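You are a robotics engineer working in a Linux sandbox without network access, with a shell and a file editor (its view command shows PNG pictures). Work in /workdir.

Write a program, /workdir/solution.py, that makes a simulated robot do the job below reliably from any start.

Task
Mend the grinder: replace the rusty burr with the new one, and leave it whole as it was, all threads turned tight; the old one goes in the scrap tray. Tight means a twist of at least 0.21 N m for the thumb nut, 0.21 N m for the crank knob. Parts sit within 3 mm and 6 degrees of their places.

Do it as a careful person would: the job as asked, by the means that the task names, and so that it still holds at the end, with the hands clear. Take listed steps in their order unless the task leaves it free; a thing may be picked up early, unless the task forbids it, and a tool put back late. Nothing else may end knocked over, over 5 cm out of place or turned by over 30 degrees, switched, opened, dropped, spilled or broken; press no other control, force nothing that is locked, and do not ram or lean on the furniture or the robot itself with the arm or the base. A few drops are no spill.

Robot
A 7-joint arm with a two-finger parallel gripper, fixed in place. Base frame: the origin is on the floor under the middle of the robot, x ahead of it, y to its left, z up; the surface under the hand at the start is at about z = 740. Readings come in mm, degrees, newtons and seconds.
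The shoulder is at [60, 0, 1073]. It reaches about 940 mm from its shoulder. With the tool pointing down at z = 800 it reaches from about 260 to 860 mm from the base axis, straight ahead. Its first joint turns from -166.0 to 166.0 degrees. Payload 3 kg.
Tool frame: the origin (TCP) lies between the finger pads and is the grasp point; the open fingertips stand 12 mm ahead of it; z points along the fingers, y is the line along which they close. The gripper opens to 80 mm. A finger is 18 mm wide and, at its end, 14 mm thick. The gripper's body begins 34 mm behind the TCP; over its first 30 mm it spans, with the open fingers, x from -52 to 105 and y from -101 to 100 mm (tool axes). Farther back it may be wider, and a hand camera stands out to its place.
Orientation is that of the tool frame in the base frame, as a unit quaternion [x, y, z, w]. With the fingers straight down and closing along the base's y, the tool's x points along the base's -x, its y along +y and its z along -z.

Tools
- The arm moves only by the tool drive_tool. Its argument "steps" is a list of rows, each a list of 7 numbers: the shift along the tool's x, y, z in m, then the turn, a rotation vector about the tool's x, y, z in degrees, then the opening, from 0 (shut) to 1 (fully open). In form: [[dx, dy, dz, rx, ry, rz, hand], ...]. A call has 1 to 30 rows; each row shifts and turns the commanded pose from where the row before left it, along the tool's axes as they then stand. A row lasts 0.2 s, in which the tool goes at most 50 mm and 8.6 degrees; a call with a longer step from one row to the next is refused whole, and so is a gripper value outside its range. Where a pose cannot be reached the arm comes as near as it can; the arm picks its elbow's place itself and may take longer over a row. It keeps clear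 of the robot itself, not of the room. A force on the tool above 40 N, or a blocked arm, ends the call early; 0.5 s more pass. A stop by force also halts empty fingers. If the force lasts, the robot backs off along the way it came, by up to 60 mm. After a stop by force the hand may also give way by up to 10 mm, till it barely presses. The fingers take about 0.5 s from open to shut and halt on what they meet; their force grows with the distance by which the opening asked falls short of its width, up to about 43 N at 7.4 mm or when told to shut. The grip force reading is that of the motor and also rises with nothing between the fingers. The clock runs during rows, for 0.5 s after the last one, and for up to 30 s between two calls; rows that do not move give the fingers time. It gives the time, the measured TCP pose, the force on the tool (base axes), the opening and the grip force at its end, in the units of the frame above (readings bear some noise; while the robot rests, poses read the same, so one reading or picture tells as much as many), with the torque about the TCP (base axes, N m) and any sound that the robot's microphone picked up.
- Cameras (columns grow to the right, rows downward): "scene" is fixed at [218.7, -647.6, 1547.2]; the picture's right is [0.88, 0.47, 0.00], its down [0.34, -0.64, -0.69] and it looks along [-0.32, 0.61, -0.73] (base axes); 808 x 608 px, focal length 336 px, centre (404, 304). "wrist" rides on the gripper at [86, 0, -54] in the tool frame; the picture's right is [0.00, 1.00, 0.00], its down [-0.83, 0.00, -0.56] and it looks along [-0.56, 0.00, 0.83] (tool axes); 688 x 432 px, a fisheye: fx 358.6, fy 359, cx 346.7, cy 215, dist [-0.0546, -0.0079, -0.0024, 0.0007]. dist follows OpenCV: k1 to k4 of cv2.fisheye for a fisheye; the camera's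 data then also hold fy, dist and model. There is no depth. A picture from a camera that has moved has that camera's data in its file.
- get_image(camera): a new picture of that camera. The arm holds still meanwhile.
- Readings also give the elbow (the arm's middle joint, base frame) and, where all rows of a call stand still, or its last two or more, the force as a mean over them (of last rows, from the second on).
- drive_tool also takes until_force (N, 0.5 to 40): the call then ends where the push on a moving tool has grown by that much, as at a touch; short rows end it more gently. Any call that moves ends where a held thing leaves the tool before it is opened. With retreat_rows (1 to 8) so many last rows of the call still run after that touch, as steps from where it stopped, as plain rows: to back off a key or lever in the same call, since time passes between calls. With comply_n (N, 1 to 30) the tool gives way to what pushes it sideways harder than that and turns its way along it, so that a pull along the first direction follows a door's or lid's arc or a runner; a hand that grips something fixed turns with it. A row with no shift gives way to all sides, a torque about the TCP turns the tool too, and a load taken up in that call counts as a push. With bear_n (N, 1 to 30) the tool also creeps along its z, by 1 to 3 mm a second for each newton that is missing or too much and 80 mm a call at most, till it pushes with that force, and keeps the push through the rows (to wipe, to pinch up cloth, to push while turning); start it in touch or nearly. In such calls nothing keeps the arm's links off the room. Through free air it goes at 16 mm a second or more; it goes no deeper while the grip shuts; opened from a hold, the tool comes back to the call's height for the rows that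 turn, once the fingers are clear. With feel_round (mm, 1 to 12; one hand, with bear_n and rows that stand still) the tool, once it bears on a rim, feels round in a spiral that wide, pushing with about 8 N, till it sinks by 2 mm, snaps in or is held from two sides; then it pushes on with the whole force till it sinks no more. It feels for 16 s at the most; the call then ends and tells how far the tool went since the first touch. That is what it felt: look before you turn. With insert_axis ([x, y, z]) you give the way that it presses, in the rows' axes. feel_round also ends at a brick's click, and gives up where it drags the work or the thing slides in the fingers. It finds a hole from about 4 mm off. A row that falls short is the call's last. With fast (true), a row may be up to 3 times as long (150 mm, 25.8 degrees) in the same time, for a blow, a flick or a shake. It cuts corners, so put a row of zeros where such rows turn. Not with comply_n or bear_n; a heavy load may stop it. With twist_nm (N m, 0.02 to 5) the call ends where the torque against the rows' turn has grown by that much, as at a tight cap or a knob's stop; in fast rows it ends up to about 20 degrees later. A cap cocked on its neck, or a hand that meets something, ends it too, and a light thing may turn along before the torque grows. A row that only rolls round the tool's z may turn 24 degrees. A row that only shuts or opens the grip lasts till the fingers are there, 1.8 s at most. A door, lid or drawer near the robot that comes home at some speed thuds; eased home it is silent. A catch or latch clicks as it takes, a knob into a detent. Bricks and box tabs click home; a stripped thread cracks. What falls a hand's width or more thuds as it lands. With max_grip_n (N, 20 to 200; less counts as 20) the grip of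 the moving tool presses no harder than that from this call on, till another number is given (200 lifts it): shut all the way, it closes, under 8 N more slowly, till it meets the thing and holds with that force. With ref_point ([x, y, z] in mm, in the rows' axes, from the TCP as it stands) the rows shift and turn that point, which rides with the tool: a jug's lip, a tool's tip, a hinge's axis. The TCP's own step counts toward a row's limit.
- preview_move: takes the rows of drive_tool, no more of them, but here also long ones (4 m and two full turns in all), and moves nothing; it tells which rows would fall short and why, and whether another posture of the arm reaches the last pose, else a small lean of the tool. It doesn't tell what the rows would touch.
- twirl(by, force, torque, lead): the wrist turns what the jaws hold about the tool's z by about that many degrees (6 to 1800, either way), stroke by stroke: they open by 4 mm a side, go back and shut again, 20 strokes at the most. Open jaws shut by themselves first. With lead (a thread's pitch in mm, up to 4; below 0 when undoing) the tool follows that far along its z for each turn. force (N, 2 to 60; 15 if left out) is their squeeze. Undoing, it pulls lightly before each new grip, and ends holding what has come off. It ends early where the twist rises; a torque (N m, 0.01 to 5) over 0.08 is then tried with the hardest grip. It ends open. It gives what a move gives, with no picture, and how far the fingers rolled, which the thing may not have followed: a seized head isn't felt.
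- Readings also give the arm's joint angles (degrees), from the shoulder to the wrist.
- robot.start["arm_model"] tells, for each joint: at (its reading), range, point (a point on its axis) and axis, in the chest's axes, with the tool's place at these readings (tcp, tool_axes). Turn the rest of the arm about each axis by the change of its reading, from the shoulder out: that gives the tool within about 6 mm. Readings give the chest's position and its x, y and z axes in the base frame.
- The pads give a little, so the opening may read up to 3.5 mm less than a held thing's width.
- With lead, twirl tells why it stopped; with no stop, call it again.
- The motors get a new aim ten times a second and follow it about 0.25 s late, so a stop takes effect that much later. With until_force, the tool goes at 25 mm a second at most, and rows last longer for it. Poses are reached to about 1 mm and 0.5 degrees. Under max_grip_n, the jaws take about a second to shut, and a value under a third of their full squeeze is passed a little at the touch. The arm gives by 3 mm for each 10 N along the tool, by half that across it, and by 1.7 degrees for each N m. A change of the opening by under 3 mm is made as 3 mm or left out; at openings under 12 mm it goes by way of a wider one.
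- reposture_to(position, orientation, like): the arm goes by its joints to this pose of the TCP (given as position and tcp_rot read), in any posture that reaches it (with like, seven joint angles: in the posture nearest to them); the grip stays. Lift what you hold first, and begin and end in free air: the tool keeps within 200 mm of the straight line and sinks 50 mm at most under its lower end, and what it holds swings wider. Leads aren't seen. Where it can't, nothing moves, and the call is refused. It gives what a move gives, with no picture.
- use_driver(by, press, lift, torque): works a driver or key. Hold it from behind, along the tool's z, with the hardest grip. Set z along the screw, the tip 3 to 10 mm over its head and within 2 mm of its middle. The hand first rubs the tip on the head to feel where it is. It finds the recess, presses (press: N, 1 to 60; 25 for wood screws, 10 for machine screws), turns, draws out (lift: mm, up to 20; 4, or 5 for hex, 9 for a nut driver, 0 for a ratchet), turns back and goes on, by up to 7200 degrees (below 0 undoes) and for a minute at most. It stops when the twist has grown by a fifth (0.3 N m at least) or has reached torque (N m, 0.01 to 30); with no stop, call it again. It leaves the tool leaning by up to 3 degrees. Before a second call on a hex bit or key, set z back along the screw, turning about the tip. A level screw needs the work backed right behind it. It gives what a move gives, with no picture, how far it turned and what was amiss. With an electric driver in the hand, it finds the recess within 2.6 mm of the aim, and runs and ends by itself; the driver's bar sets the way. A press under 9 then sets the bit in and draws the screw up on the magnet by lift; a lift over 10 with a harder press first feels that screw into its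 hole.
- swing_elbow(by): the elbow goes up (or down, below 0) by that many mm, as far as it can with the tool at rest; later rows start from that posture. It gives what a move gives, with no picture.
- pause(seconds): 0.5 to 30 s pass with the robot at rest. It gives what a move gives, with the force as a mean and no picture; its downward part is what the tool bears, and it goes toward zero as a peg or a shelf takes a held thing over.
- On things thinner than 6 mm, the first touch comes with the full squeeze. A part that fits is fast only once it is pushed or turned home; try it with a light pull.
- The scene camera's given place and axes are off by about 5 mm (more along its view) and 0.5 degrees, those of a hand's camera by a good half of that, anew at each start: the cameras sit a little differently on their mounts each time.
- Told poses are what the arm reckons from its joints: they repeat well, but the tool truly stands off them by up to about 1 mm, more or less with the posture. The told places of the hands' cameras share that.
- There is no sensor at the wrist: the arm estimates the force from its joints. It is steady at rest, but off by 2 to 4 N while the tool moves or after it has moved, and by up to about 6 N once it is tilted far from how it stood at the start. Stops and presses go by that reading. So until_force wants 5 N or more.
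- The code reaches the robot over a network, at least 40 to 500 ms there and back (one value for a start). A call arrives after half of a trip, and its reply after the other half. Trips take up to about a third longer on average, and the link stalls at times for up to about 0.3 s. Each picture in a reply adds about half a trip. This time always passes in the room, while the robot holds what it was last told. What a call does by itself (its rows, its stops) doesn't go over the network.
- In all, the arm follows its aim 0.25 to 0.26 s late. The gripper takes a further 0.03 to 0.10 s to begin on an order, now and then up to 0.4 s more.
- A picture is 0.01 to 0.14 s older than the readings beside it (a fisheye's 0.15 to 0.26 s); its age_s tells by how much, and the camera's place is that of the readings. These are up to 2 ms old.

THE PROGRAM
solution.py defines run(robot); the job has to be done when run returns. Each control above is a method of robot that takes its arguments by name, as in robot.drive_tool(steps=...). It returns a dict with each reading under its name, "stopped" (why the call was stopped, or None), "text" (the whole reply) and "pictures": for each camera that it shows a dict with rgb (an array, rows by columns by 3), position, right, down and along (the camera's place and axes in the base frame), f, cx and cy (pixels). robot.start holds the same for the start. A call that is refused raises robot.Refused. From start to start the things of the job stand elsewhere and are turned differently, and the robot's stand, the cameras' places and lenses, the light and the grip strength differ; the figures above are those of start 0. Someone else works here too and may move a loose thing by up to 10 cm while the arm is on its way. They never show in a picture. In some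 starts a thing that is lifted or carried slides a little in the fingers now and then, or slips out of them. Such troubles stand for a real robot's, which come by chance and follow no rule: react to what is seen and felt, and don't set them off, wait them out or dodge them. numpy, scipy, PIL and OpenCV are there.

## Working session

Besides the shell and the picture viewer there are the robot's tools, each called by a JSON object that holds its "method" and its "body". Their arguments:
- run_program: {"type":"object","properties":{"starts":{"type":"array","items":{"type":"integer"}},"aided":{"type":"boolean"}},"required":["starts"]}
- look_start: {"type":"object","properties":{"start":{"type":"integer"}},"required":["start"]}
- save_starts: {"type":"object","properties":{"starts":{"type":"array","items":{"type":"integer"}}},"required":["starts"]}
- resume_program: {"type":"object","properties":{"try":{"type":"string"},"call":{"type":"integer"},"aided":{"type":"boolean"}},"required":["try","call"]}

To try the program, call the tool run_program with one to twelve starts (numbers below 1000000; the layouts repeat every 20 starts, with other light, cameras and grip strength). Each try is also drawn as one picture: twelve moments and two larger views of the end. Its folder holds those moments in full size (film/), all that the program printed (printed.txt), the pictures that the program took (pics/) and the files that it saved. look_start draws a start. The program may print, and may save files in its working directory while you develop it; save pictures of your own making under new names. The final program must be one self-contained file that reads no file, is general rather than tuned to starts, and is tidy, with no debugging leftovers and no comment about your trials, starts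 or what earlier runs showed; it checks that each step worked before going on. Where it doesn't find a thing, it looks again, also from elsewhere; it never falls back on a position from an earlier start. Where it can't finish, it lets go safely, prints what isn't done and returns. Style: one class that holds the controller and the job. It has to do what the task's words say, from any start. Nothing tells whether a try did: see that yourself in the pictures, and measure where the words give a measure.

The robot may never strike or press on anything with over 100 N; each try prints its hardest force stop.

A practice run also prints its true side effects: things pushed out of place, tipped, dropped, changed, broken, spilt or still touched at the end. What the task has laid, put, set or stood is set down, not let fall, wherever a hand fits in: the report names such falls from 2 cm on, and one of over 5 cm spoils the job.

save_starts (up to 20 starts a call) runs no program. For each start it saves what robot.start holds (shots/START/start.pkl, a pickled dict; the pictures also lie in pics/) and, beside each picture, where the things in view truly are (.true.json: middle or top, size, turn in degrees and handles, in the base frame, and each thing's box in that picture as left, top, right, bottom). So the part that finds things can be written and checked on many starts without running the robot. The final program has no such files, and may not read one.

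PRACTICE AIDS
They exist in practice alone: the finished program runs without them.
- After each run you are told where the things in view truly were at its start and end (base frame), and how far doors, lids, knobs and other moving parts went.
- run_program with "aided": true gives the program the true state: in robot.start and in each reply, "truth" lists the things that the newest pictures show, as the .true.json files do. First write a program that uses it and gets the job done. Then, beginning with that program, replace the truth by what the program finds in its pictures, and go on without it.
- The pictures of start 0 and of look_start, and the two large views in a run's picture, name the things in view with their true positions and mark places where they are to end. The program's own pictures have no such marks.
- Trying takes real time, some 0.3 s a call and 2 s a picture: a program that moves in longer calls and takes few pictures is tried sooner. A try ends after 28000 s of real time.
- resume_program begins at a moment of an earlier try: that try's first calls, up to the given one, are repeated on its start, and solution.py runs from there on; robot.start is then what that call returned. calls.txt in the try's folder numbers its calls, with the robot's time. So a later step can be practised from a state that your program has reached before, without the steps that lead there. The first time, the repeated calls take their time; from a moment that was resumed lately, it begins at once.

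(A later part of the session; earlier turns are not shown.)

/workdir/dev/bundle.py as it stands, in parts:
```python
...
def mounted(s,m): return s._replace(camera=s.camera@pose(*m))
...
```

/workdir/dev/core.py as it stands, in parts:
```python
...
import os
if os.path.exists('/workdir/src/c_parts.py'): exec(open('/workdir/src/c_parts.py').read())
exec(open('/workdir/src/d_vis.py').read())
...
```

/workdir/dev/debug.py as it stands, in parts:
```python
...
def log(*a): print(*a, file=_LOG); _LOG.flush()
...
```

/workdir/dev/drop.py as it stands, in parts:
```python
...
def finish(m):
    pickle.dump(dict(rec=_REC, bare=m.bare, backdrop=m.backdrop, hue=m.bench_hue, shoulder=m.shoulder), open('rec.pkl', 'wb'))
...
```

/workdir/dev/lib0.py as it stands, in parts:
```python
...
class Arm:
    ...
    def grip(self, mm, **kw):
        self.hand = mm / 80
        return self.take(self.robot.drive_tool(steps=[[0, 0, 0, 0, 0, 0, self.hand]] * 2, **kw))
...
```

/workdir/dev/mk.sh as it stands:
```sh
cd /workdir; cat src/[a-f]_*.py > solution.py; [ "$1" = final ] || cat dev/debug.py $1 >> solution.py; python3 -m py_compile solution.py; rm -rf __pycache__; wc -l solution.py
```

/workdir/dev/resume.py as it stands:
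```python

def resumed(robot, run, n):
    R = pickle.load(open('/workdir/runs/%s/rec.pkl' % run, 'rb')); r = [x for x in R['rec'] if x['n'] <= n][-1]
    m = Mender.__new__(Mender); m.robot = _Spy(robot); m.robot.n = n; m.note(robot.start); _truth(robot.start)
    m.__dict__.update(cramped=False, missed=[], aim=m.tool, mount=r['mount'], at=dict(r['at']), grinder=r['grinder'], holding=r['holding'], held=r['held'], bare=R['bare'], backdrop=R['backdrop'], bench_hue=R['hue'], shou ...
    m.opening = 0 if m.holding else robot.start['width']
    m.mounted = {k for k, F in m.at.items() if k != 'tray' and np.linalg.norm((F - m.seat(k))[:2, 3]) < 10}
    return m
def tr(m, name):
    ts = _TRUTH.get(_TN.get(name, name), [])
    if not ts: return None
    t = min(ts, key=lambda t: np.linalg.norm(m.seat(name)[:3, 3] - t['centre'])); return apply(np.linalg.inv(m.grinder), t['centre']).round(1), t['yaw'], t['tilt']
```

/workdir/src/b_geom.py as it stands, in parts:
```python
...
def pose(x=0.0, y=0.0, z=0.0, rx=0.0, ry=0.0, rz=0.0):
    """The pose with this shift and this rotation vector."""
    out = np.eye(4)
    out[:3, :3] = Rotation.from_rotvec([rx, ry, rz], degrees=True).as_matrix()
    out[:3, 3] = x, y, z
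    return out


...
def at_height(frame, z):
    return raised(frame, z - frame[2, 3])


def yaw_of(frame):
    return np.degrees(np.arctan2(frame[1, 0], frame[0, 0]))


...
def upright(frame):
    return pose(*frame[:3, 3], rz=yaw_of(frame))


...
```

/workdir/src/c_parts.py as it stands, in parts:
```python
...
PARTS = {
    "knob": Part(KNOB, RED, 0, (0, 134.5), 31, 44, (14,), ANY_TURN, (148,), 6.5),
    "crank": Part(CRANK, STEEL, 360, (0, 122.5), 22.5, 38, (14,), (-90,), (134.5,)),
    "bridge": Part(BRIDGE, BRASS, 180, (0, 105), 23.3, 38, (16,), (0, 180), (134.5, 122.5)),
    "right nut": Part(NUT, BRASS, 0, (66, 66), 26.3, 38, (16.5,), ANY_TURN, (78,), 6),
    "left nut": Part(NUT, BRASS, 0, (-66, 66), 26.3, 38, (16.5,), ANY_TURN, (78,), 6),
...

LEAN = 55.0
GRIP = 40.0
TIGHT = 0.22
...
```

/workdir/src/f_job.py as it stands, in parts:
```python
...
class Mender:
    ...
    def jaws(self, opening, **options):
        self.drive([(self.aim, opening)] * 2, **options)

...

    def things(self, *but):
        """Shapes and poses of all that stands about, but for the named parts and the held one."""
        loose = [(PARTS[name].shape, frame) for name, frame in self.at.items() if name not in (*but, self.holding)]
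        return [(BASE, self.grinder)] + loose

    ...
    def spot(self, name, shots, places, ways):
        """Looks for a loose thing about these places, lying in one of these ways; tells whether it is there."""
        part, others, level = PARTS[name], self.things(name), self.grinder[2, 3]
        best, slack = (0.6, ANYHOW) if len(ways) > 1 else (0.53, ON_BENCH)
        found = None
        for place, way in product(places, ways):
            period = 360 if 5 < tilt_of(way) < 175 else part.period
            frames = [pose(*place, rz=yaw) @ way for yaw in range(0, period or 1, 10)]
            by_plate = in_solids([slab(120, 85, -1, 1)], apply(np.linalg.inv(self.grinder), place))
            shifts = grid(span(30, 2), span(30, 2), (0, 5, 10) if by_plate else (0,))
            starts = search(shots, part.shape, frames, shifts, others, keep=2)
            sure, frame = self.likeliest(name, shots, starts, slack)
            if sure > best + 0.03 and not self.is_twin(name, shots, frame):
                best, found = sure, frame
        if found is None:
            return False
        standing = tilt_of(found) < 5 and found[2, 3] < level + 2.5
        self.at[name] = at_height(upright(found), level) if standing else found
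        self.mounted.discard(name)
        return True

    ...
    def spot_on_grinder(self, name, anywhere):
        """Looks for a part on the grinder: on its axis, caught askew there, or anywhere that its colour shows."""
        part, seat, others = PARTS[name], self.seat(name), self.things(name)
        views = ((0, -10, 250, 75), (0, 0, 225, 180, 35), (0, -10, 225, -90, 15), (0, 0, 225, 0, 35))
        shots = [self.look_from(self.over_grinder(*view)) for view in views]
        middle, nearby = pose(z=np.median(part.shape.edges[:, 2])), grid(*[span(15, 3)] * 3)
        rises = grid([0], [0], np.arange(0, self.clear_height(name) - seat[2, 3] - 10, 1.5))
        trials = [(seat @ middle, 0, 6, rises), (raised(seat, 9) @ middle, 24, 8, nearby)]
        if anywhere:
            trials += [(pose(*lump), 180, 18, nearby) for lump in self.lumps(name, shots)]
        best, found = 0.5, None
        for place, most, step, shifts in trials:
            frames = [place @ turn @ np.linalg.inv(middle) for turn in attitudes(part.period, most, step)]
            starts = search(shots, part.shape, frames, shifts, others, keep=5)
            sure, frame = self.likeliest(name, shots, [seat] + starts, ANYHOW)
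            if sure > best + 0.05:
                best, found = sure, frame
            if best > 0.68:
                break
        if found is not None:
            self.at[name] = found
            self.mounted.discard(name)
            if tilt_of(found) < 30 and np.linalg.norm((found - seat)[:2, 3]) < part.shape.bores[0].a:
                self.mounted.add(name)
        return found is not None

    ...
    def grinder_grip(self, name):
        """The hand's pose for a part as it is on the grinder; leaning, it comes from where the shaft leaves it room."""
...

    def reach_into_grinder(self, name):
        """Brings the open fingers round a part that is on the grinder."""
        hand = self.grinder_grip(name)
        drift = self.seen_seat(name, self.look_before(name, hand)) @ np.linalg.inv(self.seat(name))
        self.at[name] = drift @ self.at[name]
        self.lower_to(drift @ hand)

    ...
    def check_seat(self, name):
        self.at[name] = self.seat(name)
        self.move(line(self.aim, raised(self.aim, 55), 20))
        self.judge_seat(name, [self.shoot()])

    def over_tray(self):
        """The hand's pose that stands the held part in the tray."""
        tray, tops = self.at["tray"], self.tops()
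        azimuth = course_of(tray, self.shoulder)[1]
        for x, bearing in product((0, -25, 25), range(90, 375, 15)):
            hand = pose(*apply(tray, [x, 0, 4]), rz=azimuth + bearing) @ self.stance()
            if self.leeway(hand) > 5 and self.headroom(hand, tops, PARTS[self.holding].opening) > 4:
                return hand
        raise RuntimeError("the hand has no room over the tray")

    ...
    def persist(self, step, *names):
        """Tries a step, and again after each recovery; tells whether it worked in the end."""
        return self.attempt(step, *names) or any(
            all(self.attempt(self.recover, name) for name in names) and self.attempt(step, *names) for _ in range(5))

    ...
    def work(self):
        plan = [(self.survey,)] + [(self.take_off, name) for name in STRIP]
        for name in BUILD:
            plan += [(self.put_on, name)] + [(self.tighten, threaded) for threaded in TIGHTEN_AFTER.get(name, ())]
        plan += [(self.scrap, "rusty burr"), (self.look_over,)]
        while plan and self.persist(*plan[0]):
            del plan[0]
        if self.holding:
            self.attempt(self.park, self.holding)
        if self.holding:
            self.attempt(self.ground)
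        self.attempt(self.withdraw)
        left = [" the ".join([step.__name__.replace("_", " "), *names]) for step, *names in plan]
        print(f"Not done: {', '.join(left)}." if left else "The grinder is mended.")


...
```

{"method": "run_program", "body": {"starts": [313,600,602,606,607,608,609,611,612,615,616,617]}}

```text
start 313: the program ran to its end; ended at 1592 s after 592 calls; force stops 0; side effects: none; picture: runs/060_start313/film.png
truly, at the start (base frame, mm): new burr middle [230.0, 820.0, 755.0], turned 149.0 degrees; ring burr middle [200.0, 678.0, 787.0], turned 0.0 degrees; grinder hopper middle [200.0, 678.0, 822.0], turned 0.0 degrees; bearing bridge middle [200.0, 678.0, 854.0], turned 0.0 degrees; grinder crank middle [200.0, 718.0, 890.0], turned 0.0 degrees; thumb nut middle [134.0, 678.0, 814.0], turned 0.0 degrees; thumb nut middle [266.0, 678.0, 814.0], turned 0.0 degrees; crank knob middle [200.0, 678.0, 884.0], turned 0.0 degrees; scrap tray top [-3.0, 724.0, 744.0], turned -51.0 degrees
truly, at the end (base frame, mm): new burr middle [200.0, 678.0, 793.0], turned 90.0 degrees; ring burr middle [199.0, 679.0, 787.0], turned -1.0 degrees; grinder hopper middle [201.0, 679.0, 823.0], turned 0.0 degrees; bearing bridge middle [200.0, 679.0, 854.0], turned 0.0 degrees; grinder crank middle [201.0, 718.0, 890.0], turned -2.0 degrees; thumb nut middle [134.0, 678.0, 814.0], turned -54.0 degrees; thumb nut middle [266.0, 678.0, 813.0], turned 94.0 degrees; crank knob middle [200.0, 678.0, 884.0], turned -146.0 degrees; rusty burr middle [-4.0, 725.0, 759.0], turned -24.0 degrees; scrap tray top [-3.0, 724.0, 744.0], turned -51.0 degrees; scrap tray middle [-3.0, 724.0, 752.0], turned 39.0 degrees; leaflet middle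 [186.0, 1022.0, 873.0], turned 1.0 degrees
The grinder is mended.

start 600: the program ran to its end; ended at 1461 s after 571 calls; force stops 0; side effects: none; picture: runs/060_start600/film.png
truly, at the start (base frame, mm): new burr middle [660.0, 313.0, 755.0], turned -158.0 degrees; ring burr middle [550.0, 409.0, 787.0], turned -45.0 degrees; grinder hopper middle [550.0, 409.0, 822.0], turned -45.0 degrees; bearing bridge middle [550.0, 409.0, 854.0], turned -45.0 degrees; grinder crank middle [578.0, 437.0, 890.0], turned -45.0 degrees; thumb nut middle [503.0, 455.0, 814.0], turned -45.0 degrees; thumb nut middle [597.0, 362.0, 814.0], turned -45.0 degrees; crank knob middle [550.0, 409.0, 884.0], turned -45.0 degrees; scrap tray top [424.0, 678.0, 744.0], turned -153.0 degrees
truly, at the end (base frame, mm): new burr middle [550.0, 409.0, 793.0], turned 135.0 degrees; ring burr middle [549.0, 408.0, 787.0], turned -45.0 degrees; grinder hopper middle [550.0, 410.0, 822.0], turned -45.0 degrees; bearing bridge middle [550.0, 409.0, 854.0], turned -47.0 degrees; grinder crank middle [579.0, 436.0, 890.0], turned -47.0 degrees; thumb nut middle [503.0, 455.0, 814.0], turned -151.0 degrees; thumb nut middle [597.0, 362.0, 814.0], turned 171.0 degrees; crank knob middle [550.0, 409.0, 884.0], turned 138.0 degrees; rusty burr middle [425.0, 680.0, 759.0], turned -88.0 degrees; scrap tray top [424.0, 678.0, 744.0], turned -153.0 degrees; leaflet middle [829.0, 509.0, 873.0], turned -51.0 degrees; scrap tray middle [424.0, 678.0, 752.0], turned -63.0 degrees
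The grinder is mended.

start 602: the program ran to its end; ended at 1748 s after 673 calls; force stops 0; side effects: none; picture: runs/060_start602/film.png
truly, at the start (base frame, mm): new burr middle [521.0, 293.0, 755.0], turned -129.0 degrees; ring burr middle [515.0, 444.0, 787.0], turned -45.0 degrees; grinder hopper middle [515.0, 444.0, 822.0], turned -45.0 degrees; bearing bridge middle [515.0, 444.0, 854.0], turned -45.0 degrees; grinder crank middle [543.0, 472.0, 890.0], turned -45.0 degrees; thumb nut middle [468.0, 491.0, 814.0], turned -45.0 degrees; thumb nut middle [561.0, 398.0, 814.0], turned -45.0 degrees; crank knob middle [515.0, 444.0, 884.0], turned -45.0 degrees; scrap tray top [349.0, 577.0, 744.0], turned -152.0 degrees; scrap tray middle [349.0, 577.0, 752.0], turned -62.0 degrees
truly, at the end (base frame, mm): new burr middle [515.0, 444.0, 793.0], turned 135.0 degrees; ring burr middle [515.0, 444.0, 787.0], turned -45.0 degrees; grinder hopper middle [516.0, 444.0, 823.0], turned 135.0 degrees; bearing bridge middle [515.0, 445.0, 854.0], turned -46.0 degrees; grinder crank middle [544.0, 471.0, 890.0], turned -48.0 degrees; thumb nut middle [468.0, 491.0, 814.0], turned 138.0 degrees; thumb nut middle [561.0, 397.0, 814.0], turned 94.0 degrees; crank knob middle [515.0, 444.0, 884.0], turned 138.0 degrees; rusty burr middle [349.0, 579.0, 759.0], turned -148.0 degrees; scrap tray top [349.0, 577.0, 744.0], turned -152.0 degrees; leaflet middle [723.0, 571.0, 873.0], turned -51.0 degrees; scrap tray middle [349.0, 577.0, 752.0], turned -62.0 degrees
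Trouble: the hopper slipped out of the fingers.
Trouble: the hopper slipped out of the fingers.
Trouble: the crank slipped out of the fingers.
The grinder is mended.

start 606: the program ran to its end; ended at 1383 s after 578 calls; force stops 0; side effects: none; picture: runs/060_start606/film.png
truly, at the start (base frame, mm): new burr middle [715.0, 514.0, 755.0], turned -6.0 degrees; ring burr middle [585.0, 444.0, 787.0], turned -45.0 degrees; grinder hopper middle [585.0, 444.0, 822.0], turned -45.0 degrees; bearing bridge middle [586.0, 444.0, 854.0], turned -45.0 degrees; grinder crank middle [613.0, 472.0, 890.0], turned -45.0 degrees; thumb nut middle [539.0, 491.0, 814.0], turned -45.0 degrees; thumb nut middle [632.0, 397.0, 814.0], turned -45.0 degrees; crank knob middle [585.0, 444.0, 884.0], turned -45.0 degrees; scrap tray top [333.0, 605.0, 744.0], turned -144.0 degrees; scrap tray middle [333.0, 605.0, 752.0], turned -54.0 degrees
truly, at the end (base frame, mm): new burr middle [585.0, 444.0, 793.0], turned -135.0 degrees; ring burr middle [585.0, 444.0, 787.0], turned -44.0 degrees; grinder hopper middle [585.0, 445.0, 822.0], turned -45.0 degrees; bearing bridge middle [586.0, 444.0, 854.0], turned -46.0 degrees; grinder crank middle [615.0, 470.0, 890.0], turned -48.0 degrees; thumb nut middle [539.0, 491.0, 814.0], turned 150.0 degrees; thumb nut middle [632.0, 397.0, 814.0], turned 125.0 degrees; crank knob middle [585.0, 444.0, 884.0], turned 138.0 degrees; rusty burr middle [333.0, 606.0, 759.0], turned 82.0 degrees; scrap tray top [333.0, 605.0, 744.0], turned -144.0 degrees; leaflet middle [734.0, 749.0, 873.0], turned -43.0 degrees; scrap tray middle [333.0, 605.0, 752.0], turned -54.0 degrees
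The grinder is mended.

start 607: the program ran to its end; ended at 1359 s after 580 calls; force stops 0; side effects: none; picture: runs/060_start607/film.png
truly, at the start (base frame, mm): new burr middle [425.0, 260.0, 755.0], turned 108.0 degrees; ring burr middle [550.0, 409.0, 787.0], turned -45.0 degrees; grinder hopper middle [550.0, 409.0, 822.0], turned -45.0 degrees; bearing bridge middle [550.0, 409.0, 854.0], turned -45.0 degrees; grinder crank middle [578.0, 437.0, 890.0], turned -45.0 degrees; thumb nut middle [503.0, 455.0, 814.0], turned -45.0 degrees; thumb nut middle [597.0, 362.0, 814.0], turned -45.0 degrees; crank knob middle [550.0, 409.0, 884.0], turned -45.0 degrees; rusty burr middle [550.0, 409.0, 793.0], turned -45.0 degrees; scrap tray top [304.0, 481.0, 744.0], turned -168.0 degrees
truly, at the end (base frame, mm): new burr middle [550.0, 409.0, 793.0], turned 46.0 degrees; ring burr middle [550.0, 409.0, 787.0], turned -44.0 degrees; grinder hopper middle [551.0, 409.0, 822.0], turned -45.0 degrees; bearing bridge middle [551.0, 409.0, 854.0], turned -46.0 degrees; grinder crank middle [579.0, 435.0, 890.0], turned -48.0 degrees; thumb nut middle [503.0, 455.0, 814.0], turned -76.0 degrees; thumb nut middle [597.0, 362.0, 814.0], turned 137.0 degrees; crank knob middle [550.0, 409.0, 884.0], turned 138.0 degrees; rusty burr middle [304.0, 480.0, 759.0], turned -102.0 degrees; scrap tray top [304.0, 481.0, 744.0], turned -168.0 degrees; scrap tray middle [304.0, 481.0, 752.0], turned -78.0 degrees; leaflet middle [822.0, 624.0, 873.0], turned -45.0 degrees
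The grinder is mended.

start 608: the program ran to its end; ended at 1448 s after 588 calls; force stops 0; side effects: none; picture: runs/060_start608/film.png
truly, at the start (base frame, mm): new burr middle [731.0, 328.0, 755.0], turned -36.0 degrees; ring burr middle [550.0, 338.0, 787.0], turned -45.0 degrees; grinder hopper middle [550.0, 338.0, 822.0], turned -45.0 degrees; bearing bridge middle [550.0, 338.0, 854.0], turned -45.0 degrees; grinder crank middle [578.0, 366.0, 890.0], turned -45.0 degrees; thumb nut middle [503.0, 385.0, 814.0], turned -45.0 degrees; thumb nut middle [597.0, 291.0, 814.0], turned -45.0 degrees; crank knob middle [550.0, 338.0, 884.0], turned -45.0 degrees; scrap tray top [342.0, 481.0, 744.0], turned -109.0 degrees; scrap tray middle [342.0, 481.0, 752.0], turned -19.0 degrees
truly, at the end (base frame, mm): new burr middle [550.0, 338.0, 793.0], turned -135.0 degrees; ring burr middle [551.0, 339.0, 787.0], turned -46.0 degrees; grinder hopper middle [551.0, 338.0, 823.0], turned -45.0 degrees; bearing bridge middle [551.0, 338.0, 854.0], turned -46.0 degrees; grinder crank middle [580.0, 364.0, 890.0], turned -49.0 degrees; thumb nut middle [503.0, 385.0, 814.0], turned 171.0 degrees; thumb nut middle [597.0, 291.0, 814.0], turned 97.0 degrees; crank knob middle [550.0, 338.0, 884.0], turned 111.0 degrees; rusty burr middle [343.0, 481.0, 759.0], turned -46.0 degrees; scrap tray top [342.0, 481.0, 744.0], turned -109.0 degrees; scrap tray middle [342.0, 481.0, 752.0], turned -19.0 degrees; leaflet middle [700.0, 664.0, 873.0], turned -49.0 degrees
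The grinder is mended.

start 609: the program ran to its end; ended at 1447 s after 566 calls; force stops 0; side effects: none; picture: runs/060_start609/film.png
truly, at the start (base frame, mm): new burr middle [341.0, 651.0, 755.0], turned 160.0 degrees; ring burr middle [200.0, 578.0, 787.0], turned 0.0 degrees; grinder hopper middle [200.0, 578.0, 822.0], turned 0.0 degrees; bearing bridge middle [200.0, 578.0, 854.0], turned 0.0 degrees; grinder crank middle [200.0, 617.0, 890.0], turned 0.0 degrees; thumb nut middle [134.0, 578.0, 814.0], turned 0.0 degrees; thumb nut middle [266.0, 578.0, 814.0], turned 0.0 degrees; crank knob middle [200.0, 578.0, 884.0], turned 0.0 degrees; rusty burr middle [200.0, 578.0, 793.0], turned 0.0 degrees; scrap tray top [21.0, 649.0, 744.0], turned -115.0 degrees; scrap tray middle [21.0, 649.0, 752.0], turned -25.0 degrees
truly, at the end (base frame, mm): new burr middle [200.0, 578.0, 793.0], turned 90.0 degrees; ring burr middle [200.0, 579.0, 787.0], turned -25.0 degrees; grinder hopper middle [201.0, 579.0, 823.0], turned 0.0 degrees; bearing bridge middle [200.0, 579.0, 854.0], turned -2.0 degrees; grinder crank middle [202.0, 617.0, 890.0], turned -4.0 degrees; thumb nut middle [134.0, 578.0, 814.0], turned -166.0 degrees; thumb nut middle [266.0, 578.0, 814.0], turned 154.0 degrees; crank knob middle [200.0, 578.0, 884.0], turned 143.0 degrees; rusty burr middle [21.0, 649.0, 759.0], turned -70.0 degrees; scrap tray top [21.0, 649.0, 744.0], turned -115.0 degrees; scrap tray middle [21.0, 649.0, 752.0], turned -25.0 degrees; leaflet middle [83.0, 886.0, 873.0], turned -3.0 degrees
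Trouble: the ring is not where it was.
The grinder is mended.

start 611: the program ran to its end; ended at 1445 s after 560 calls; force stops 0; side effects: none; picture: runs/060_start611/film.png
truly, at the start (base frame, mm): new burr middle [792.0, 258.0, 755.0], turned 52.0 degrees; ring burr middle [515.0, 373.0, 787.0], turned -45.0 degrees; grinder hopper middle [515.0, 373.0, 822.0], turned -45.0 degrees; bearing bridge middle [515.0, 373.0, 854.0], turned -45.0 degrees; grinder crank middle [543.0, 401.0, 890.0], turned -45.0 degrees; thumb nut middle [468.0, 420.0, 814.0], turned -45.0 degrees; thumb nut middle [561.0, 327.0, 814.0], turned -45.0 degrees; crank knob middle [515.0, 373.0, 884.0], turned -45.0 degrees; scrap tray top [325.0, 569.0, 744.0], turned -169.0 degrees; scrap tray middle [325.0, 569.0, 752.0], turned -79.0 degrees
truly, at the end (base frame, mm): new burr middle [515.0, 374.0, 793.0], turned 45.0 degrees; ring burr middle [514.0, 373.0, 787.0], turned -44.0 degrees; grinder hopper middle [515.0, 373.0, 822.0], turned -45.0 degrees; bearing bridge middle [515.0, 374.0, 854.0], turned -45.0 degrees; grinder crank middle [543.0, 400.0, 890.0], turned -47.0 degrees; thumb nut middle [468.0, 420.0, 814.0], turned -75.0 degrees; thumb nut middle [561.0, 327.0, 814.0], turned 153.0 degrees; crank knob middle [515.0, 373.0, 884.0], turned 137.0 degrees; rusty burr middle [324.0, 571.0, 759.0], turned -71.0 degrees; scrap tray top [325.0, 569.0, 744.0], turned -169.0 degrees; leaflet middle [669.0, 612.0, 873.0], turned -30.0 degrees; scrap tray middle [325.0, 569.0, 752.0], turned -79.0 degrees
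The grinder is mended.

start 612: the program ran to its end; ended at 2142 s after 752 calls; force stops 0; side effects: none; picture: runs/060_start612/film.png
truly, at the start (base frame, mm): new burr middle [545.0, 488.0, 755.0], turned -118.0 degrees; ring burr middle [585.0, 303.0, 787.0], turned -45.0 degrees; grinder hopper middle [585.0, 303.0, 822.0], turned -45.0 degrees; bearing bridge middle [585.0, 303.0, 854.0], turned -45.0 degrees; grinder crank middle [613.0, 331.0, 890.0], turned -45.0 degrees; thumb nut middle [539.0, 349.0, 814.0], turned -45.0 degrees; thumb nut middle [632.0, 256.0, 814.0], turned -45.0 degrees; crank knob middle [585.0, 303.0, 884.0], turned -45.0 degrees; scrap tray top [342.0, 493.0, 744.0], turned -103.0 degrees
truly, at the end (base frame, mm): new burr middle [586.0, 303.0, 793.0], turned 133.0 degrees; ring burr middle [586.0, 303.0, 787.0], turned -45.0 degrees; grinder hopper middle [586.0, 303.0, 822.0], turned -45.0 degrees; bearing bridge middle [586.0, 303.0, 854.0], turned -47.0 degrees; grinder crank middle [614.0, 330.0, 890.0], turned -47.0 degrees; thumb nut middle [539.0, 349.0, 814.0], turned -123.0 degrees; thumb nut middle [632.0, 256.0, 814.0], turned 117.0 degrees; crank knob middle [585.0, 303.0, 884.0], turned 106.0 degrees; rusty burr middle [342.0, 493.0, 759.0], turned -61.0 degrees; scrap tray top [342.0, 493.0, 744.0], turned -103.0 degrees; leaflet middle [854.0, 482.0, 873.0], turned -54.0 degrees; scrap tray middle [342.0, 493.0, 752.0], turned -13.0 degrees
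Trouble: the left nut slipped out of the fingers.
Trouble: the crank slipped out of the fingers.
Trouble: the crank slipped out of the fingers.
Trouble: the crank slipped out of the fingers.
The grinder is mended.

start 615: the program ran to its end; ended at 1565 s after 577 calls; force stops 0; side effects: none; picture: runs/060_start615/film.png
truly, at the start (base frame, mm): new burr middle [486.0, 157.0, 755.0], turned 170.0 degrees; ring burr middle [515.0, 373.0, 787.0], turned -45.0 degrees; grinder hopper middle [515.0, 373.0, 822.0], turned -45.0 degrees; bearing bridge middle [515.0, 373.0, 854.0], turned -45.0 degrees; grinder crank middle [543.0, 401.0, 890.0], turned -45.0 degrees; thumb nut middle [468.0, 420.0, 814.0], turned -45.0 degrees; thumb nut middle [561.0, 327.0, 814.0], turned -45.0 degrees; crank knob middle [515.0, 373.0, 884.0], turned -45.0 degrees; scrap tray top [270.0, 544.0, 744.0], turned -156.0 degrees
truly, at the end (base frame, mm): new burr middle [515.0, 373.0, 793.0], turned 45.0 degrees; ring burr middle [515.0, 373.0, 787.0], turned -45.0 degrees; grinder hopper middle [514.0, 374.0, 822.0], turned -45.0 degrees; bearing bridge middle [515.0, 374.0, 854.0], turned -46.0 degrees; grinder crank middle [544.0, 400.0, 890.0], turned -48.0 degrees; thumb nut middle [468.0, 420.0, 814.0], turned -153.0 degrees; thumb nut middle [561.0, 327.0, 814.0], turned 151.0 degrees; crank knob middle [515.0, 373.0, 884.0], turned -130.0 degrees; rusty burr middle [270.0, 546.0, 759.0], turned -99.0 degrees; scrap tray top [270.0, 545.0, 744.0], turned -156.0 degrees; leaflet middle [813.0, 481.0, 873.0], turned -39.0 degrees; scrap tray middle [270.0, 545.0, 752.0], turned -66.0 degrees
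The grinder is mended.

start 616: the program ran to its end; ended at 1463 s after 593 calls; force stops 0; side effects: none; picture: runs/060_start616/film.png
truly, at the start (base frame, mm): new burr middle [719.0, 386.0, 755.0], turned -63.0 degrees; ring burr middle [515.0, 515.0, 787.0], turned -45.0 degrees; grinder hopper middle [515.0, 515.0, 822.0], turned -45.0 degrees; bearing bridge middle [515.0, 515.0, 854.0], turned -45.0 degrees; grinder crank middle [543.0, 543.0, 890.0], turned -45.0 degrees; thumb nut middle [468.0, 561.0, 814.0], turned -45.0 degrees; thumb nut middle [561.0, 468.0, 814.0], turned -45.0 degrees; crank knob middle [515.0, 515.0, 884.0], turned -45.0 degrees; rusty burr middle [515.0, 515.0, 793.0], turned -45.0 degrees; scrap tray top [388.0, 619.0, 744.0], turned 138.0 degrees
truly, at the end (base frame, mm): new burr middle [515.0, 515.0, 793.0], turned -135.0 degrees; ring burr middle [515.0, 514.0, 787.0], turned -45.0 degrees; grinder hopper middle [515.0, 515.0, 822.0], turned -45.0 degrees; bearing bridge middle [515.0, 515.0, 854.0], turned -46.0 degrees; grinder crank middle [544.0, 541.0, 890.0], turned -48.0 degrees; thumb nut middle [468.0, 561.0, 814.0], turned 60.0 degrees; thumb nut middle [561.0, 468.0, 814.0], turned 119.0 degrees; crank knob middle [515.0, 515.0, 884.0], turned 140.0 degrees; rusty burr middle [388.0, 619.0, 759.0], turned -87.0 degrees; scrap tray top [388.0, 620.0, 744.0], turned 138.0 degrees; scrap tray middle [388.0, 620.0, 752.0], turned -132.0 degrees; leaflet middle [824.0, 665.0, 873.0], turned -39.0 degrees
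The grinder is mended.

start 617: the program ran to its end; ended at 1443 s after 588 calls; force stops 0; side effects: none; picture: runs/060_start617/film.png
truly, at the start (base frame, mm): new burr middle [450.0, -114.0, 755.0], turned -174.0 degrees; ring burr middle [578.0, -100.0, 787.0], turned -90.0 degrees; grinder hopper middle [578.0, -100.0, 822.0], turned -90.0 degrees; bearing bridge middle [578.0, -100.0, 854.0], turned -90.0 degrees; grinder crank middle [618.0, -100.0, 890.0], turned -90.0 degrees; thumb nut middle [578.0, -34.0, 814.0], turned -90.0 degrees; thumb nut middle [578.0, -166.0, 814.0], turned -90.0 degrees; crank knob middle [578.0, -100.0, 884.0], turned -90.0 degrees; scrap tray top [650.0, 90.0, 744.0], turned -141.0 degrees
truly, at the end (base frame, mm): new burr middle [578.0, -100.0, 793.0], turned 180.0 degrees; ring burr middle [579.0, -100.0, 787.0], turned -90.0 degrees; grinder hopper middle [579.0, -100.0, 823.0], turned -90.0 degrees; bearing bridge middle [579.0, -100.0, 854.0], turned -91.0 degrees; grinder crank middle [617.0, -102.0, 890.0], turned -93.0 degrees; thumb nut middle [578.0, -34.0, 814.0], turned 125.0 degrees; thumb nut middle [578.0, -166.0, 813.0], turned 52.0 degrees; crank knob middle [578.0, -100.0, 884.0], turned -11.0 degrees; rusty burr middle [651.0, 90.0, 759.0], turned -111.0 degrees; scrap tray top [650.0, 90.0, 744.0], turned -141.0 degrees; scrap tray middle [650.0, 90.0, 752.0], turned -51.0 degrees; leaflet middle [905.0, -69.0, 873.0], turned -85.0 degrees
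The grinder is mended.
```

```bash
cd /workdir; for d in runs/060_*; do echo $d $(grep closed $d/log.txt | head -1 | cut -d' ' -f6); grep -h "twists\|SOUND" $d/log.txt | cut -c1-200; done
```

```text
runs/060_start313 36.6
  twists right nut -0.04 0.10 0.38 -0.22 0.35
  twists left nut 0.43 0.39
  twists right nut -0.11 0.41 0.56
  twists knob -0.02 0.02 0.00 0.19 0.46
runs/060_start600 34.9
  twists right nut -0.07 0.51
  twists left nut 0.24 -0.14 0.25
  twists right nut 0.08 0.38 -0.05 0.21 0.43
  twists knob 0.00 0.16 0.07 0.09 0.38 0.58
runs/060_start602 38.4
  twists right nut -0.03 0.12 0.64
  twists left nut 0.28 0.14 0.58
  twists right nut 0.00 0.35 0.59
  #562 SOUND ['heard: thud']
  twists knob 0.05 0.03 0.07 0.03 0.38 0.61
runs/060_start606 42.6
  twists right nut 0.02 0.36 -0.03 0.22
  twists left nut 0.55
  twists right nut 0.29 0.43
  twists knob -0.01 0.03 -0.03 0.04 0.34 0.63
runs/060_start607 40.1
  twists right nut 0.00 0.13 0.52
  twists left nut 0.47
  twists right nut 0.07 0.30 0.24
  twists knob -0.03 0.04 -0.01 0.08 0.12 0.48
runs/060_start608 36.5
  twists right nut 0.00 0.11 0.33 -0.04 0.21 0.53
  twists left nut 0.40 0.48
  twists right nut -0.10 0.30 0.53
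  twists knob 0.01 0.00 0.02 0.13 0.38 0.39
runs/060_start609 40.8
  twists right nut -0.01 0.22 0.36
  twists left nut 0.32 0.24
  twists right nut 0.71
  twists knob 0.02 0.01 0.00 0.16 0.40 0.75
runs/060_start611 38.1
  twists right nut 0.01 0.36 0.35
  twists left nut 0.55
  twists right nut 0.69
  twists knob -0.01 -0.04 -0.05 0.13 0.19 0.55
runs/060_start612 41.8
  twists right nut 0.04 0.38 0.28
  twists left nut 0.31 0.02 0.54
  twists right nut 0.51
  twists knob 0.00 0.07 -0.02 0.06 0.35 0.49
runs/060_start615 42.1
  twists right nut -0.01 0.37 0.32
  twists left nut 0.38 -0.15 0.24
  twists right nut 0.51
  twists knob -0.04 -0.02 -0.02 0.07 0.31 0.55
runs/060_start616 40.9
  twists right nut -0.16 0.42 0.01 0.29
  twists left nut 0.45
  twists right nut 0.33 -0.14 0.18 0.27
  twists knob -0.01 0.01 -0.03 0.14 0.42 0.74
runs/060_start617 40.8
  twists right nut -0.02 0.07 0.32 -0.15 0.30
  twists left nut 0.40 0.43
  twists right nut -0.12 0.35 0.51
  twists knob -0.03 0.05 0.05 0.30 0.41
```

View /workdir/runs/060_start602/film.png

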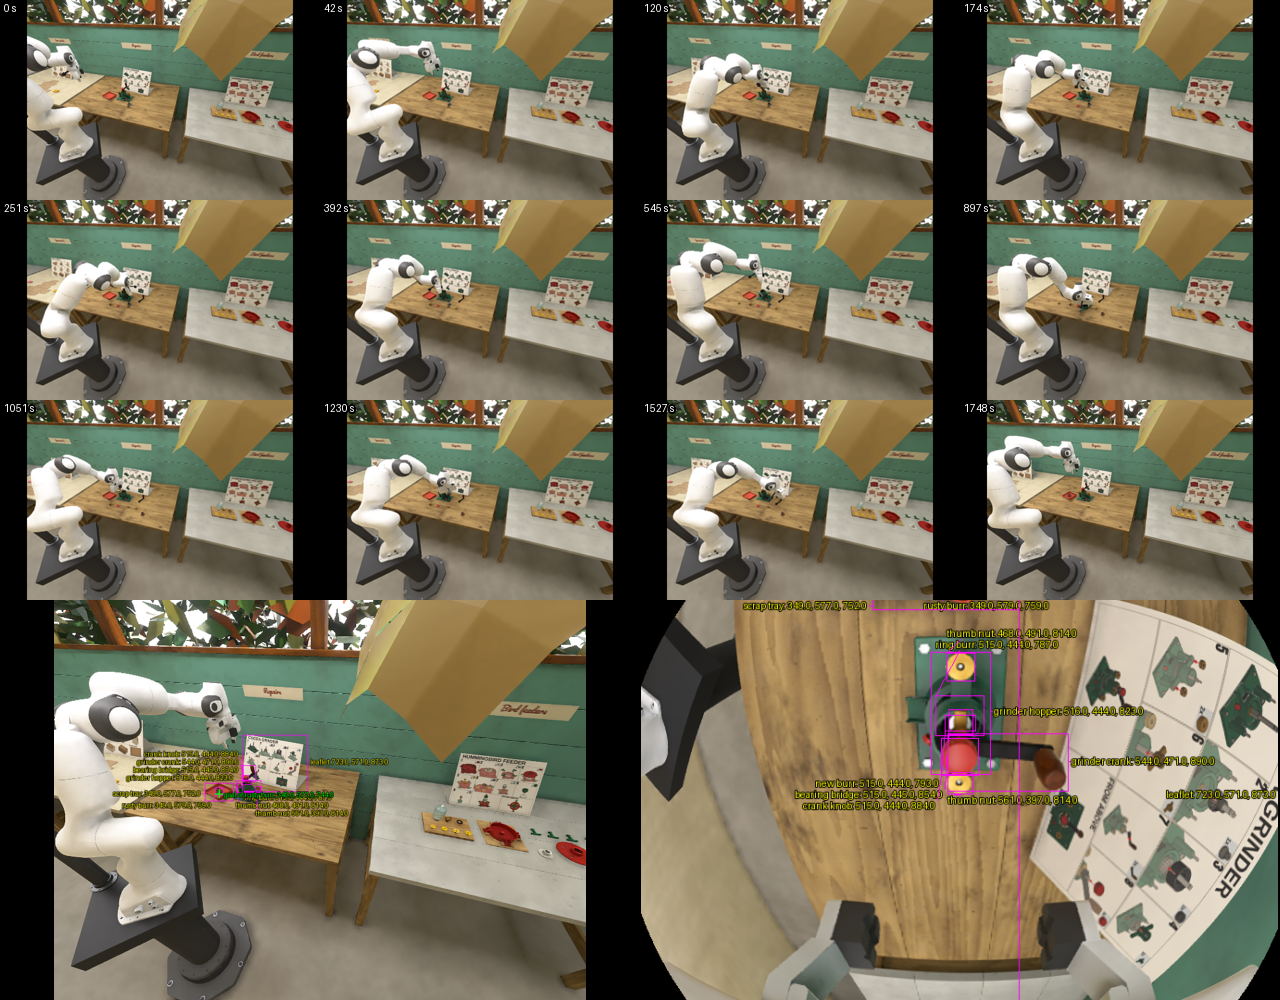

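```bash
cd /workdir; python3 - <<'E'
s=open('src/f_job.py').read()
def rep(a,b):
    global s
    assert s.count(a)==1,(a,s.count(a)); s=s.replace(a,b)
rep('''        self.at[name] = at_height(upright(found), level) if standing else found
        self.mounted.discard(name)
''','''        self.note_loose(name, at_height(upright(found), level) if standing else found)
''')
rep('''            self.at[name] = found
            self.mounted.discard(name)
''','''            self.note_loose(name, found)
''')
rep('''    def things(self, *but):
''','''    def note_loose(self, name, frame):
        """Notes where a thing was found.  If both its ends look alike, it counts as having turned the shorter way."""
        flipped = PARTS[name].period == 180 and frame[:3, 0] @ self.at.get(name, frame)[:3, 0] < 0
        self.at[name] = frame @ pose(rz=180 * flipped)
        self.mounted.discard(name)

    def things(self, *but):
''')
rep('''    def reach_into_grinder(self, name):
        """Brings the open fingers round a part that is on the grinder."""
        hand = self.grinder_grip(name)
''','''    def reach_into_grinder(self, name, offset=(0, 0, 0)):
        """Brings the open fingers round a part that is on the grinder, at this offset from the usual grip."""
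        hand = pose(*self.grinder[:3, :3] @ offset) @ self.grinder_grip(name)
''')
rep('''    def over_tray(self):
''','''    def square_crank(self):
        """The knob drags the crank round a little as it gets tight.  A pinch of the handle brings it back."""
        self.reach_into_grinder("crank", HUB_TO_HANDLE)
        self.jaws(0, max_grip_n=GRIP)
        self.jaws(PARTS["crank"].opening)
        self.check_seat("crank")

    def over_tray(self):
''')
rep('''        plan += [(self.scrap, "rusty burr"), (self.look_over,)]''','''        plan += [(self.square_crank,), (self.scrap, "rusty burr"), (self.look_over,)]''')
open('src/f_job.py','w').write(s)
s=open('src/c_parts.py').read()
rep('LEAN = 55.0\n','HUB_TO_HANDLE = (0, 79, 28)\nLEAN = 55.0\n')
open('src/c_parts.py','w').write(s)
E
cat > /tmp/x.py <<'E'
def run(robot):
    m = resumed(robot, '044_start114', 480)
    for name in ('bridge', 'crank', 'knob'): m.persist(m.put_on, name); log('  twists crank', tr(m, 'crank'), yaw_of(m.grinder))
    for _ in range(3):
        m.persist(m.tighten, 'knob')
        m.robot.get_image(camera='scene'); log('  twists before', tr(m, 'crank'), tr(m, 'knob'), tr(m, 'bridge'))
        m.persist(m.square_crank)
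        m.robot.get_image(camera='scene'); log('  twists after', tr(m, 'crank'), tr(m, 'knob'), tr(m, 'bridge'))
    finish(m)
E
sh dev/mk.sh "dev/resume.py dev/drop.py /tmp/x.py"; cat dev/rec.py; cat src/e_arm.py
```

```text
1687 solution.py
__name__='x'
exec(open('/workdir/dev/bundle.py').read())
for f in ('e_arm','f_job'): exec(open(f'/workdir/src/{f}.py').read())
_C={}
def recs(run):
    if run not in _C:
        a,b=run.split('.'); _C[run]=pickle.load(open(f'/workdir/runs/{int(a):03d}_start{b}/rec.pkl','rb'))
    return _C[run]
def state(run,n):
    R=recs(run); r=[x for x in R['rec'] if x['n']==n][0]; a,b=run.split('.')
    fs=sorted(glob.glob(f'/workdir/runs/{int(a):03d}_start{b}/pics/*_wrist.png'),key=lambda f:int(f.split('/')[-1].split('_')[0])); f=fs[len(fs)-len(R['rec'])+[x['n'] for x in R['rec']].index(n)][:-4]
    d=json.load(open(f+'.json')); d['rgb']=cv2.imread(f+'.png')[:,:,::-1].copy()
    m=Mender.__new__(Mender); last=R['rec'][-1]
    m.__dict__.update(tool=r['tool'],aim=r['tool'],mount=last['mount'],at=dict(r['at']),grinder=last['grinder'],holding=r['holding'],held=r['held'],bare=R['bare'],backdrop=R['backdrop'],bench_hue=R['hue'],shoulder=R['shoulder'],reading=dict(width=r['width']),truth=r['truth'])
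    if not m.at: m.at={k:m.seat(k) for k in STRIP}
    return m,develop(d,m.mount,r['tool'],r['width'])
TN = {'knob': 'crank knob', 'crank': 'grinder crank', 'bridge': 'bearing bridge', 'right nut': 'thumb nut', 'left nut': 'thumb nut', 'hopper': 'grinder hopper', 'ring': 'ring burr', 'tray': 'scrap tray'}
def partfit(solids,bores,plain,items,reach=5):
    shape,names=tagged(solids,bores,plain=plain); n=len(names); pl=shape._replace(edges=shape.edges[:,:9])
    H=np.zeros((2*n,2*n)); b=np.zeros(2*n); W=np.zeros(n); N=np.zeros(n); res=[]
    for s,fr,slack,others in items:
        if len(seen_full(s,shape,fr))<30: continue
        slack=np.array(slack); F=refine([s],pl,fr,slack,others); e=seen_full(s,shape,F)
        for o,p in others: e=e[~hidden(s,apply(F,e[:,:3]),o,p,0.6)]
        if len(e)<20: continue
        mt=match_edges(s,e[:,:6],F,reach)
        err=lambda fr,dd=0: ((project(s,apply(fr,e[:,:3]+dd))-mt[1])*mt[2]).sum(1)
        r=err(F); w=np.sqrt(mt[3]/(1+(r/(reach/3))**2)); A=np.array([(err(F@pose(*0.01*np.eye(6)[i]))-r)/0.01 for i in range(6)]).T*w[:,None]
        g=e[:,9].astype(int); B=np.zeros((len(e),2*n)); k=np.arange(len(e))
        for j,dd in enumerate((e[:,10:13],np.array([0,0,1.]))): B[k,2*g+j]=(err(F,0.01*dd)-r)/0.01*w
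        P=np.linalg.inv(A.T@A+np.diag(1/slack**2)); H+=B.T@B-B.T@A@P@A.T@B; b+=B.T@(r*w)-B.T@A@P@(A.T@(r*w)+between(fr,F)/slack**2)
        np.add.at(W,g,w*w); np.add.at(N,g,1); res.append((s,pl,F,others,between(fr,F)))
    x=-np.linalg.solve(H+0.5*np.eye(2*n),b)
    for i,nm in enumerate(names):
        if N[i]>0: print('%-40s n%5d sure %.2f'%(nm,N[i],W[i]/N[i]),x[2*i:2*i+2])
    return res
def views(runs,names,maxd=260,held=True):
    out=[]
    for run in runs:
        prev=None
        for r in recs(run)['rec']:
            for name in names:
                if name not in r['at']: continue
                h=r['holding']==name
                F=r['tool']@r['held'] if h else r['at'][name]
                ts=r['truth'].get(TN.get(name,name),[])
                if not ts or np.linalg.norm(apply(r['tool'],[86,0,-55])-F[:3,3])>maxd: continue
                t=min(ts,key=lambda t:np.linalg.norm(F[:3,3]-t['centre']))
                if t['tilt']>0 or (h and not held): continue
                m,s=state(run,r['n']); F=pose(*F[:3,3],rz=yaw_of(F))
                out.append((s,F,[2,2,.5,.1,.1,4 if PARTS[name].period else .001],m.things(name)))
    return out


# ---------------------------------------------------------------- the arm's ways

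HAND = skin([slab(26, 101, -100, -34), slab(13, 21, -80, -42, x=-39), slab(22, 15, -92, -47, x=89),
             slab(25, 10, -105, -70, x=45), rod(46, -260, -105)], 12)
WRIST = skin([rod(55, -46, 125)], 18)
LEANING_BEARING = 100.0
# The robot has a camera mast at its rear left: the azimuth that is clear of it, and joint angles that lead over it.
BEFORE_MAST = 100.0
OVER_MAST = ((55, -22, 92, 100, 22, 80, 65), (55, -22, 92, 50, 22, 80, 65), (70, -35, 0, 55, 0, 65, 50),
             (70, -17, 0, 85, 0, 65, 50), (70, 1, 0, 114, 0, 65, 50))


def course_of(hand, shoulder):
    """A hand's pose as range, azimuth, height, bearing (heading less azimuth) and lean.

    The bearing is unwrapped within what the last joint allows.
    """
    x, y = hand[:2, 3] - shoulder[:2]
    azimuth, heading = np.degrees([np.arctan2(y, x), np.arctan2(hand[0, 1], -hand[1, 1])])
    lean = np.degrees(np.arctan2(hand[2, 0], -hand[2, 2]))
    least = -30 if lean > 40 else 40
    return np.array([np.hypot(x, y), azimuth, hand[2, 3], (heading - azimuth - least) % 360 + least, lean])


def hand_at(course, shoulder):
    reach, azimuth, z, bearing, lean = course
    x, y = shoulder[:2] + reach * np.array([np.cos(np.radians(azimuth)), np.sin(np.radians(azimuth))])
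    return hand_pose(x, y, z, azimuth + bearing, lean)


def hand_of(joints, start):
    """The hand's pose at these joint angles, from the arm's model at the start."""
    arm, hand = start["arm_model"], np.eye(4)
    hand[:3] = np.column_stack([*arm["tool_axes"], arm["tcp"]])
    for angle, was, point, axis in reversed(list(zip(joints, arm["at"], arm["point"], arm["axis"]))):
        hand = pose(*point, *np.multiply(axis, angle - was)) @ pose(*np.negative(point)) @ hand
    return pose(*start["chest position"]) @ hand


def wrist_of(hand, shoulder):
    """About where the wrist joint is when the elbow stands high, with z along its axis."""
    root, along = apply(hand, [0, 0, -207]), hand[:3, 2]
    outward = (root - shoulder) * [1, 1, 0]
    axis = np.cross(along, shoulder + 200 * outward / np.linalg.norm(outward) + [0, 0, 250] - root)
    axis /= np.linalg.norm(axis)
    across = np.cross(axis, along)
    return np.vstack([np.column_stack([along, across, axis, root + 88 * across]), [0, 0, 0, 1]])


def spare_reach(hand, shoulder):
    """By how much a pose lies within the arm's reach; below zero if a joint's range forbids it."""
    reach, _, _, bearing, lean = course_of(hand, shoulder)
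    outward, sideways = lean * np.cos(np.radians(bearing)), lean * np.sin(np.radians(bearing))
    last_joint_free = 68 < bearing < 378 and 68 < bearing + sideways * 660 / reach < 386
    allowed = 8 < bearing < 140 if lean > 40 else last_joint_free and outward < reach / 14 - 6
    stretch = np.linalg.norm(wrist_of(hand, shoulder)[:3, 3] - shoulder)
    return min(stretch - 300, 714 - stretch) if allowed else -1.0


def eased(count):
    """Shares of a way for about count even steps, starting and ending gently."""
    steps = np.r_[0.4, np.ones(int(np.ceil(count))), 0.4] if count > 2 else np.ones(int(np.ceil(count)))
    return np.cumsum(steps) / steps.sum()


def line(start, goal, pace=30.0):
    step = between(start, goal)
    count = max(np.linalg.norm(step[:3]) / pace, np.linalg.norm(step[3:]) / 8, 0.1)
    return [blend(start, goal, share) for share in eased(count)]


def sweep(start, goal, shoulder):
    """Poses round the shoulder from start to goal.

    The hand turns far only while it is plumb, and leans far over or rights itself only while it points
    sideways.  That keeps the wrist high and off its limits.
    """
    first, last = course_of(start, shoulder), course_of(goal, shoulder)
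    stops = [first, last]
    if (first[4] > 40) != (last[4] > 40):
        reach, azimuth, z = (first[:3] + last[:3]) / 2
        stops[1:1] = [np.array([np.clip(reach, 480, 620), azimuth, z, LEANING_BEARING, end[4] * (end[4] > 40)])
                      for end in stops]
    for end, neighbour, index in ((last, stops[-2], -1), (first, stops[1], 1)):
        if 5 < abs(end[4]) <= 40 and abs(end[3] - neighbour[3]) > 45:
            stops.insert(index, np.array([min(end[0], 720), *end[1:4], 0]))
    way = [hand_at(first, shoulder)]
    for a, b in zip(stops, stops[1:]):
        reach, azimuth, _, bearing, lean = b - a
        count = max(np.hypot(reach, max(a[0], b[0]) * np.radians(azimuth)) / 36, np.hypot(azimuth + bearing, lean) / 8)
        way += [hand_at(a + share * (b - a), shoulder) for share in eased(count + 0.01)]
    return way


def roll(hand, angle):
    """Poses that turn the hand about its own axis, clockwise from above."""
    count = int(np.ceil(abs(angle) / 23.5))
    return [hand @ pose(rz=angle * (k + 1) / count) for k in range(count)]


def grip_on(part, frame, heading, lean):
    """The hand's pose for gripping an upright part.  A slight lean takes the fingers' corners no lower."""
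    leaning = lean > 40
    x, y, z = frame[:3, 3] + [0, 0, part.heights[1] if leaning else part.heights[0] + abs(lean) / 9]
    return hand_pose(x, y, z, heading) @ pose(x=-4 * leaning, ry=lean)


def pad_axes(hand):
    """Level axes at the grasp point, with y along the line on which the fingers close."""
    return hand @ pose(ry=-np.degrees(np.arctan2(hand[2, 0], -hand[2, 2])))


def rests(name):
    """The ways in which a thing may lie on a level top, its middle over the origin; the likeliest come first."""
    shape, turns = PARTS[name].shape, [pose()]
    if name in FALLS:
        tilts = (90, 110, 36, 162, 18, 144, 54, 72, 127)
        turns += [pose(rx=180)] + [pose(rx=tilt) @ pose(rz=spin) for tilt, spin in product(tilts, FALLS[name].spins)]
    turns = [turn @ pose(z=-np.median(shape.edges[:, 2])) for turn in turns]
    return [raised(turn, -apply(turn, corners(shape.solids, 2))[:, 2].min()) for turn in turns]


def rescue_grips(name, frame):
    """Grips on a part that lies anyhow, best first: the hand's pose, its opening, and the lean that rights it most."""
    shape, lying = PARTS[name].shape, 20 < tilt_of(frame) < 160
    points = apply(frame, np.vstack([shape.edges[:, :3], corners(shape.solids, 2)]))
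    x, y, z = np.maximum(apply(frame, FALLS[name].waist), [-np.inf, -np.inf, points[:, 2].min() + 17])
    heading = np.degrees(np.arctan2(*frame[1::-1, 2 if lying else 1]))
    grips = []
    for lift, turn, lean in product((0, 3, 6), range(0, 360, 30), (0, 12, -12, 25, -25, 38)):
        hand = hand_pose(x, y, z + lift, heading + turn, lean)
        local = apply(np.linalg.inv(hand), points)
        across = local[(abs(local[:, 0]) < 10) & (local[:, 2] < 13), 1]
        if len(across) and 12 < np.ptp(across) < 68 and local[:, 2].min() > -33:
            tilt, final = min((tilt_of(hand @ pose(ry=final - lean) @ np.linalg.inv(hand) @ frame), final)
                              for final in (-25, -12, 0, 12, 25, 38, 52))
            askew = turn % 180 != 0 and (lying or PARTS[name].period == 180)
            cost = tilt + 4 * lift + abs(lean) / 10 + askew * (60 + abs(wrap(turn, 90)))
            grips.append((cost, hand @ pose(y=across.min() + np.ptp(across) / 2), np.ptp(across) + 12, final))
    return [grip[1:] for grip in sorted(grips, key=lambda grip: grip[0])]
```

{"method": "resume_program", "body": {"try": "044_start114", "call": 480, "aided": true}}

```text
start 114: the program ran to its end; ended at 1561 s after 209 calls; force stops 0; side effects: none; picture: runs/061_start114/film.png
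truly, at the start (base frame, mm): new burr middle [511.0, 553.0, 755.0], turned -108.0 degrees; ring burr middle [550.0, 409.0, 787.0], turned -45.0 degrees; grinder hopper middle [550.0, 409.0, 822.0], turned -45.0 degrees; bearing bridge middle [550.0, 409.0, 854.0], turned -45.0 degrees; grinder crank middle [578.0, 437.0, 890.0], turned -45.0 degrees; thumb nut middle [503.0, 455.0, 814.0], turned -45.0 degrees; thumb nut middle [597.0, 362.0, 814.0], turned -45.0 degrees; crank knob middle [550.0, 409.0, 884.0], turned -45.0 degrees; rusty burr middle [550.0, 409.0, 793.0], turned -45.0 degrees; scrap tray top [269.0, 518.0, 744.0], turned -168.0 degrees
truly, at the end (base frame, mm): grinder hopper middle [550.0, 409.0, 822.0], turned -45.0 degrees; bearing bridge middle [550.0, 409.0, 854.0], turned -46.0 degrees; grinder crank middle [579.0, 436.0, 890.0], turned -47.0 degrees; thumb nut middle [503.0, 455.0, 814.0], turned -163.0 degrees; thumb nut middle [597.0, 362.0, 814.0], turned 174.0 degrees; crank knob middle [550.0, 409.0, 884.0], turned 120.0 degrees; rusty burr middle [733.0, 452.0, 755.0], turned -36.0 degrees; scrap tray top [269.0, 518.0, 744.0], turned -168.0 degrees; leaflet middle [737.0, 671.0, 873.0], turned -36.0 degrees; scrap tray middle [269.0, 518.0, 752.0], turned -78.0 degrees
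Trouble: the crank does not sit right.
Trouble: the crank does not sit right.
Trouble: the crank does not sit right.
Trouble: the crank does not sit right.
Trouble: the crank does not sit right.
Trouble: the crank does not sit right.
```

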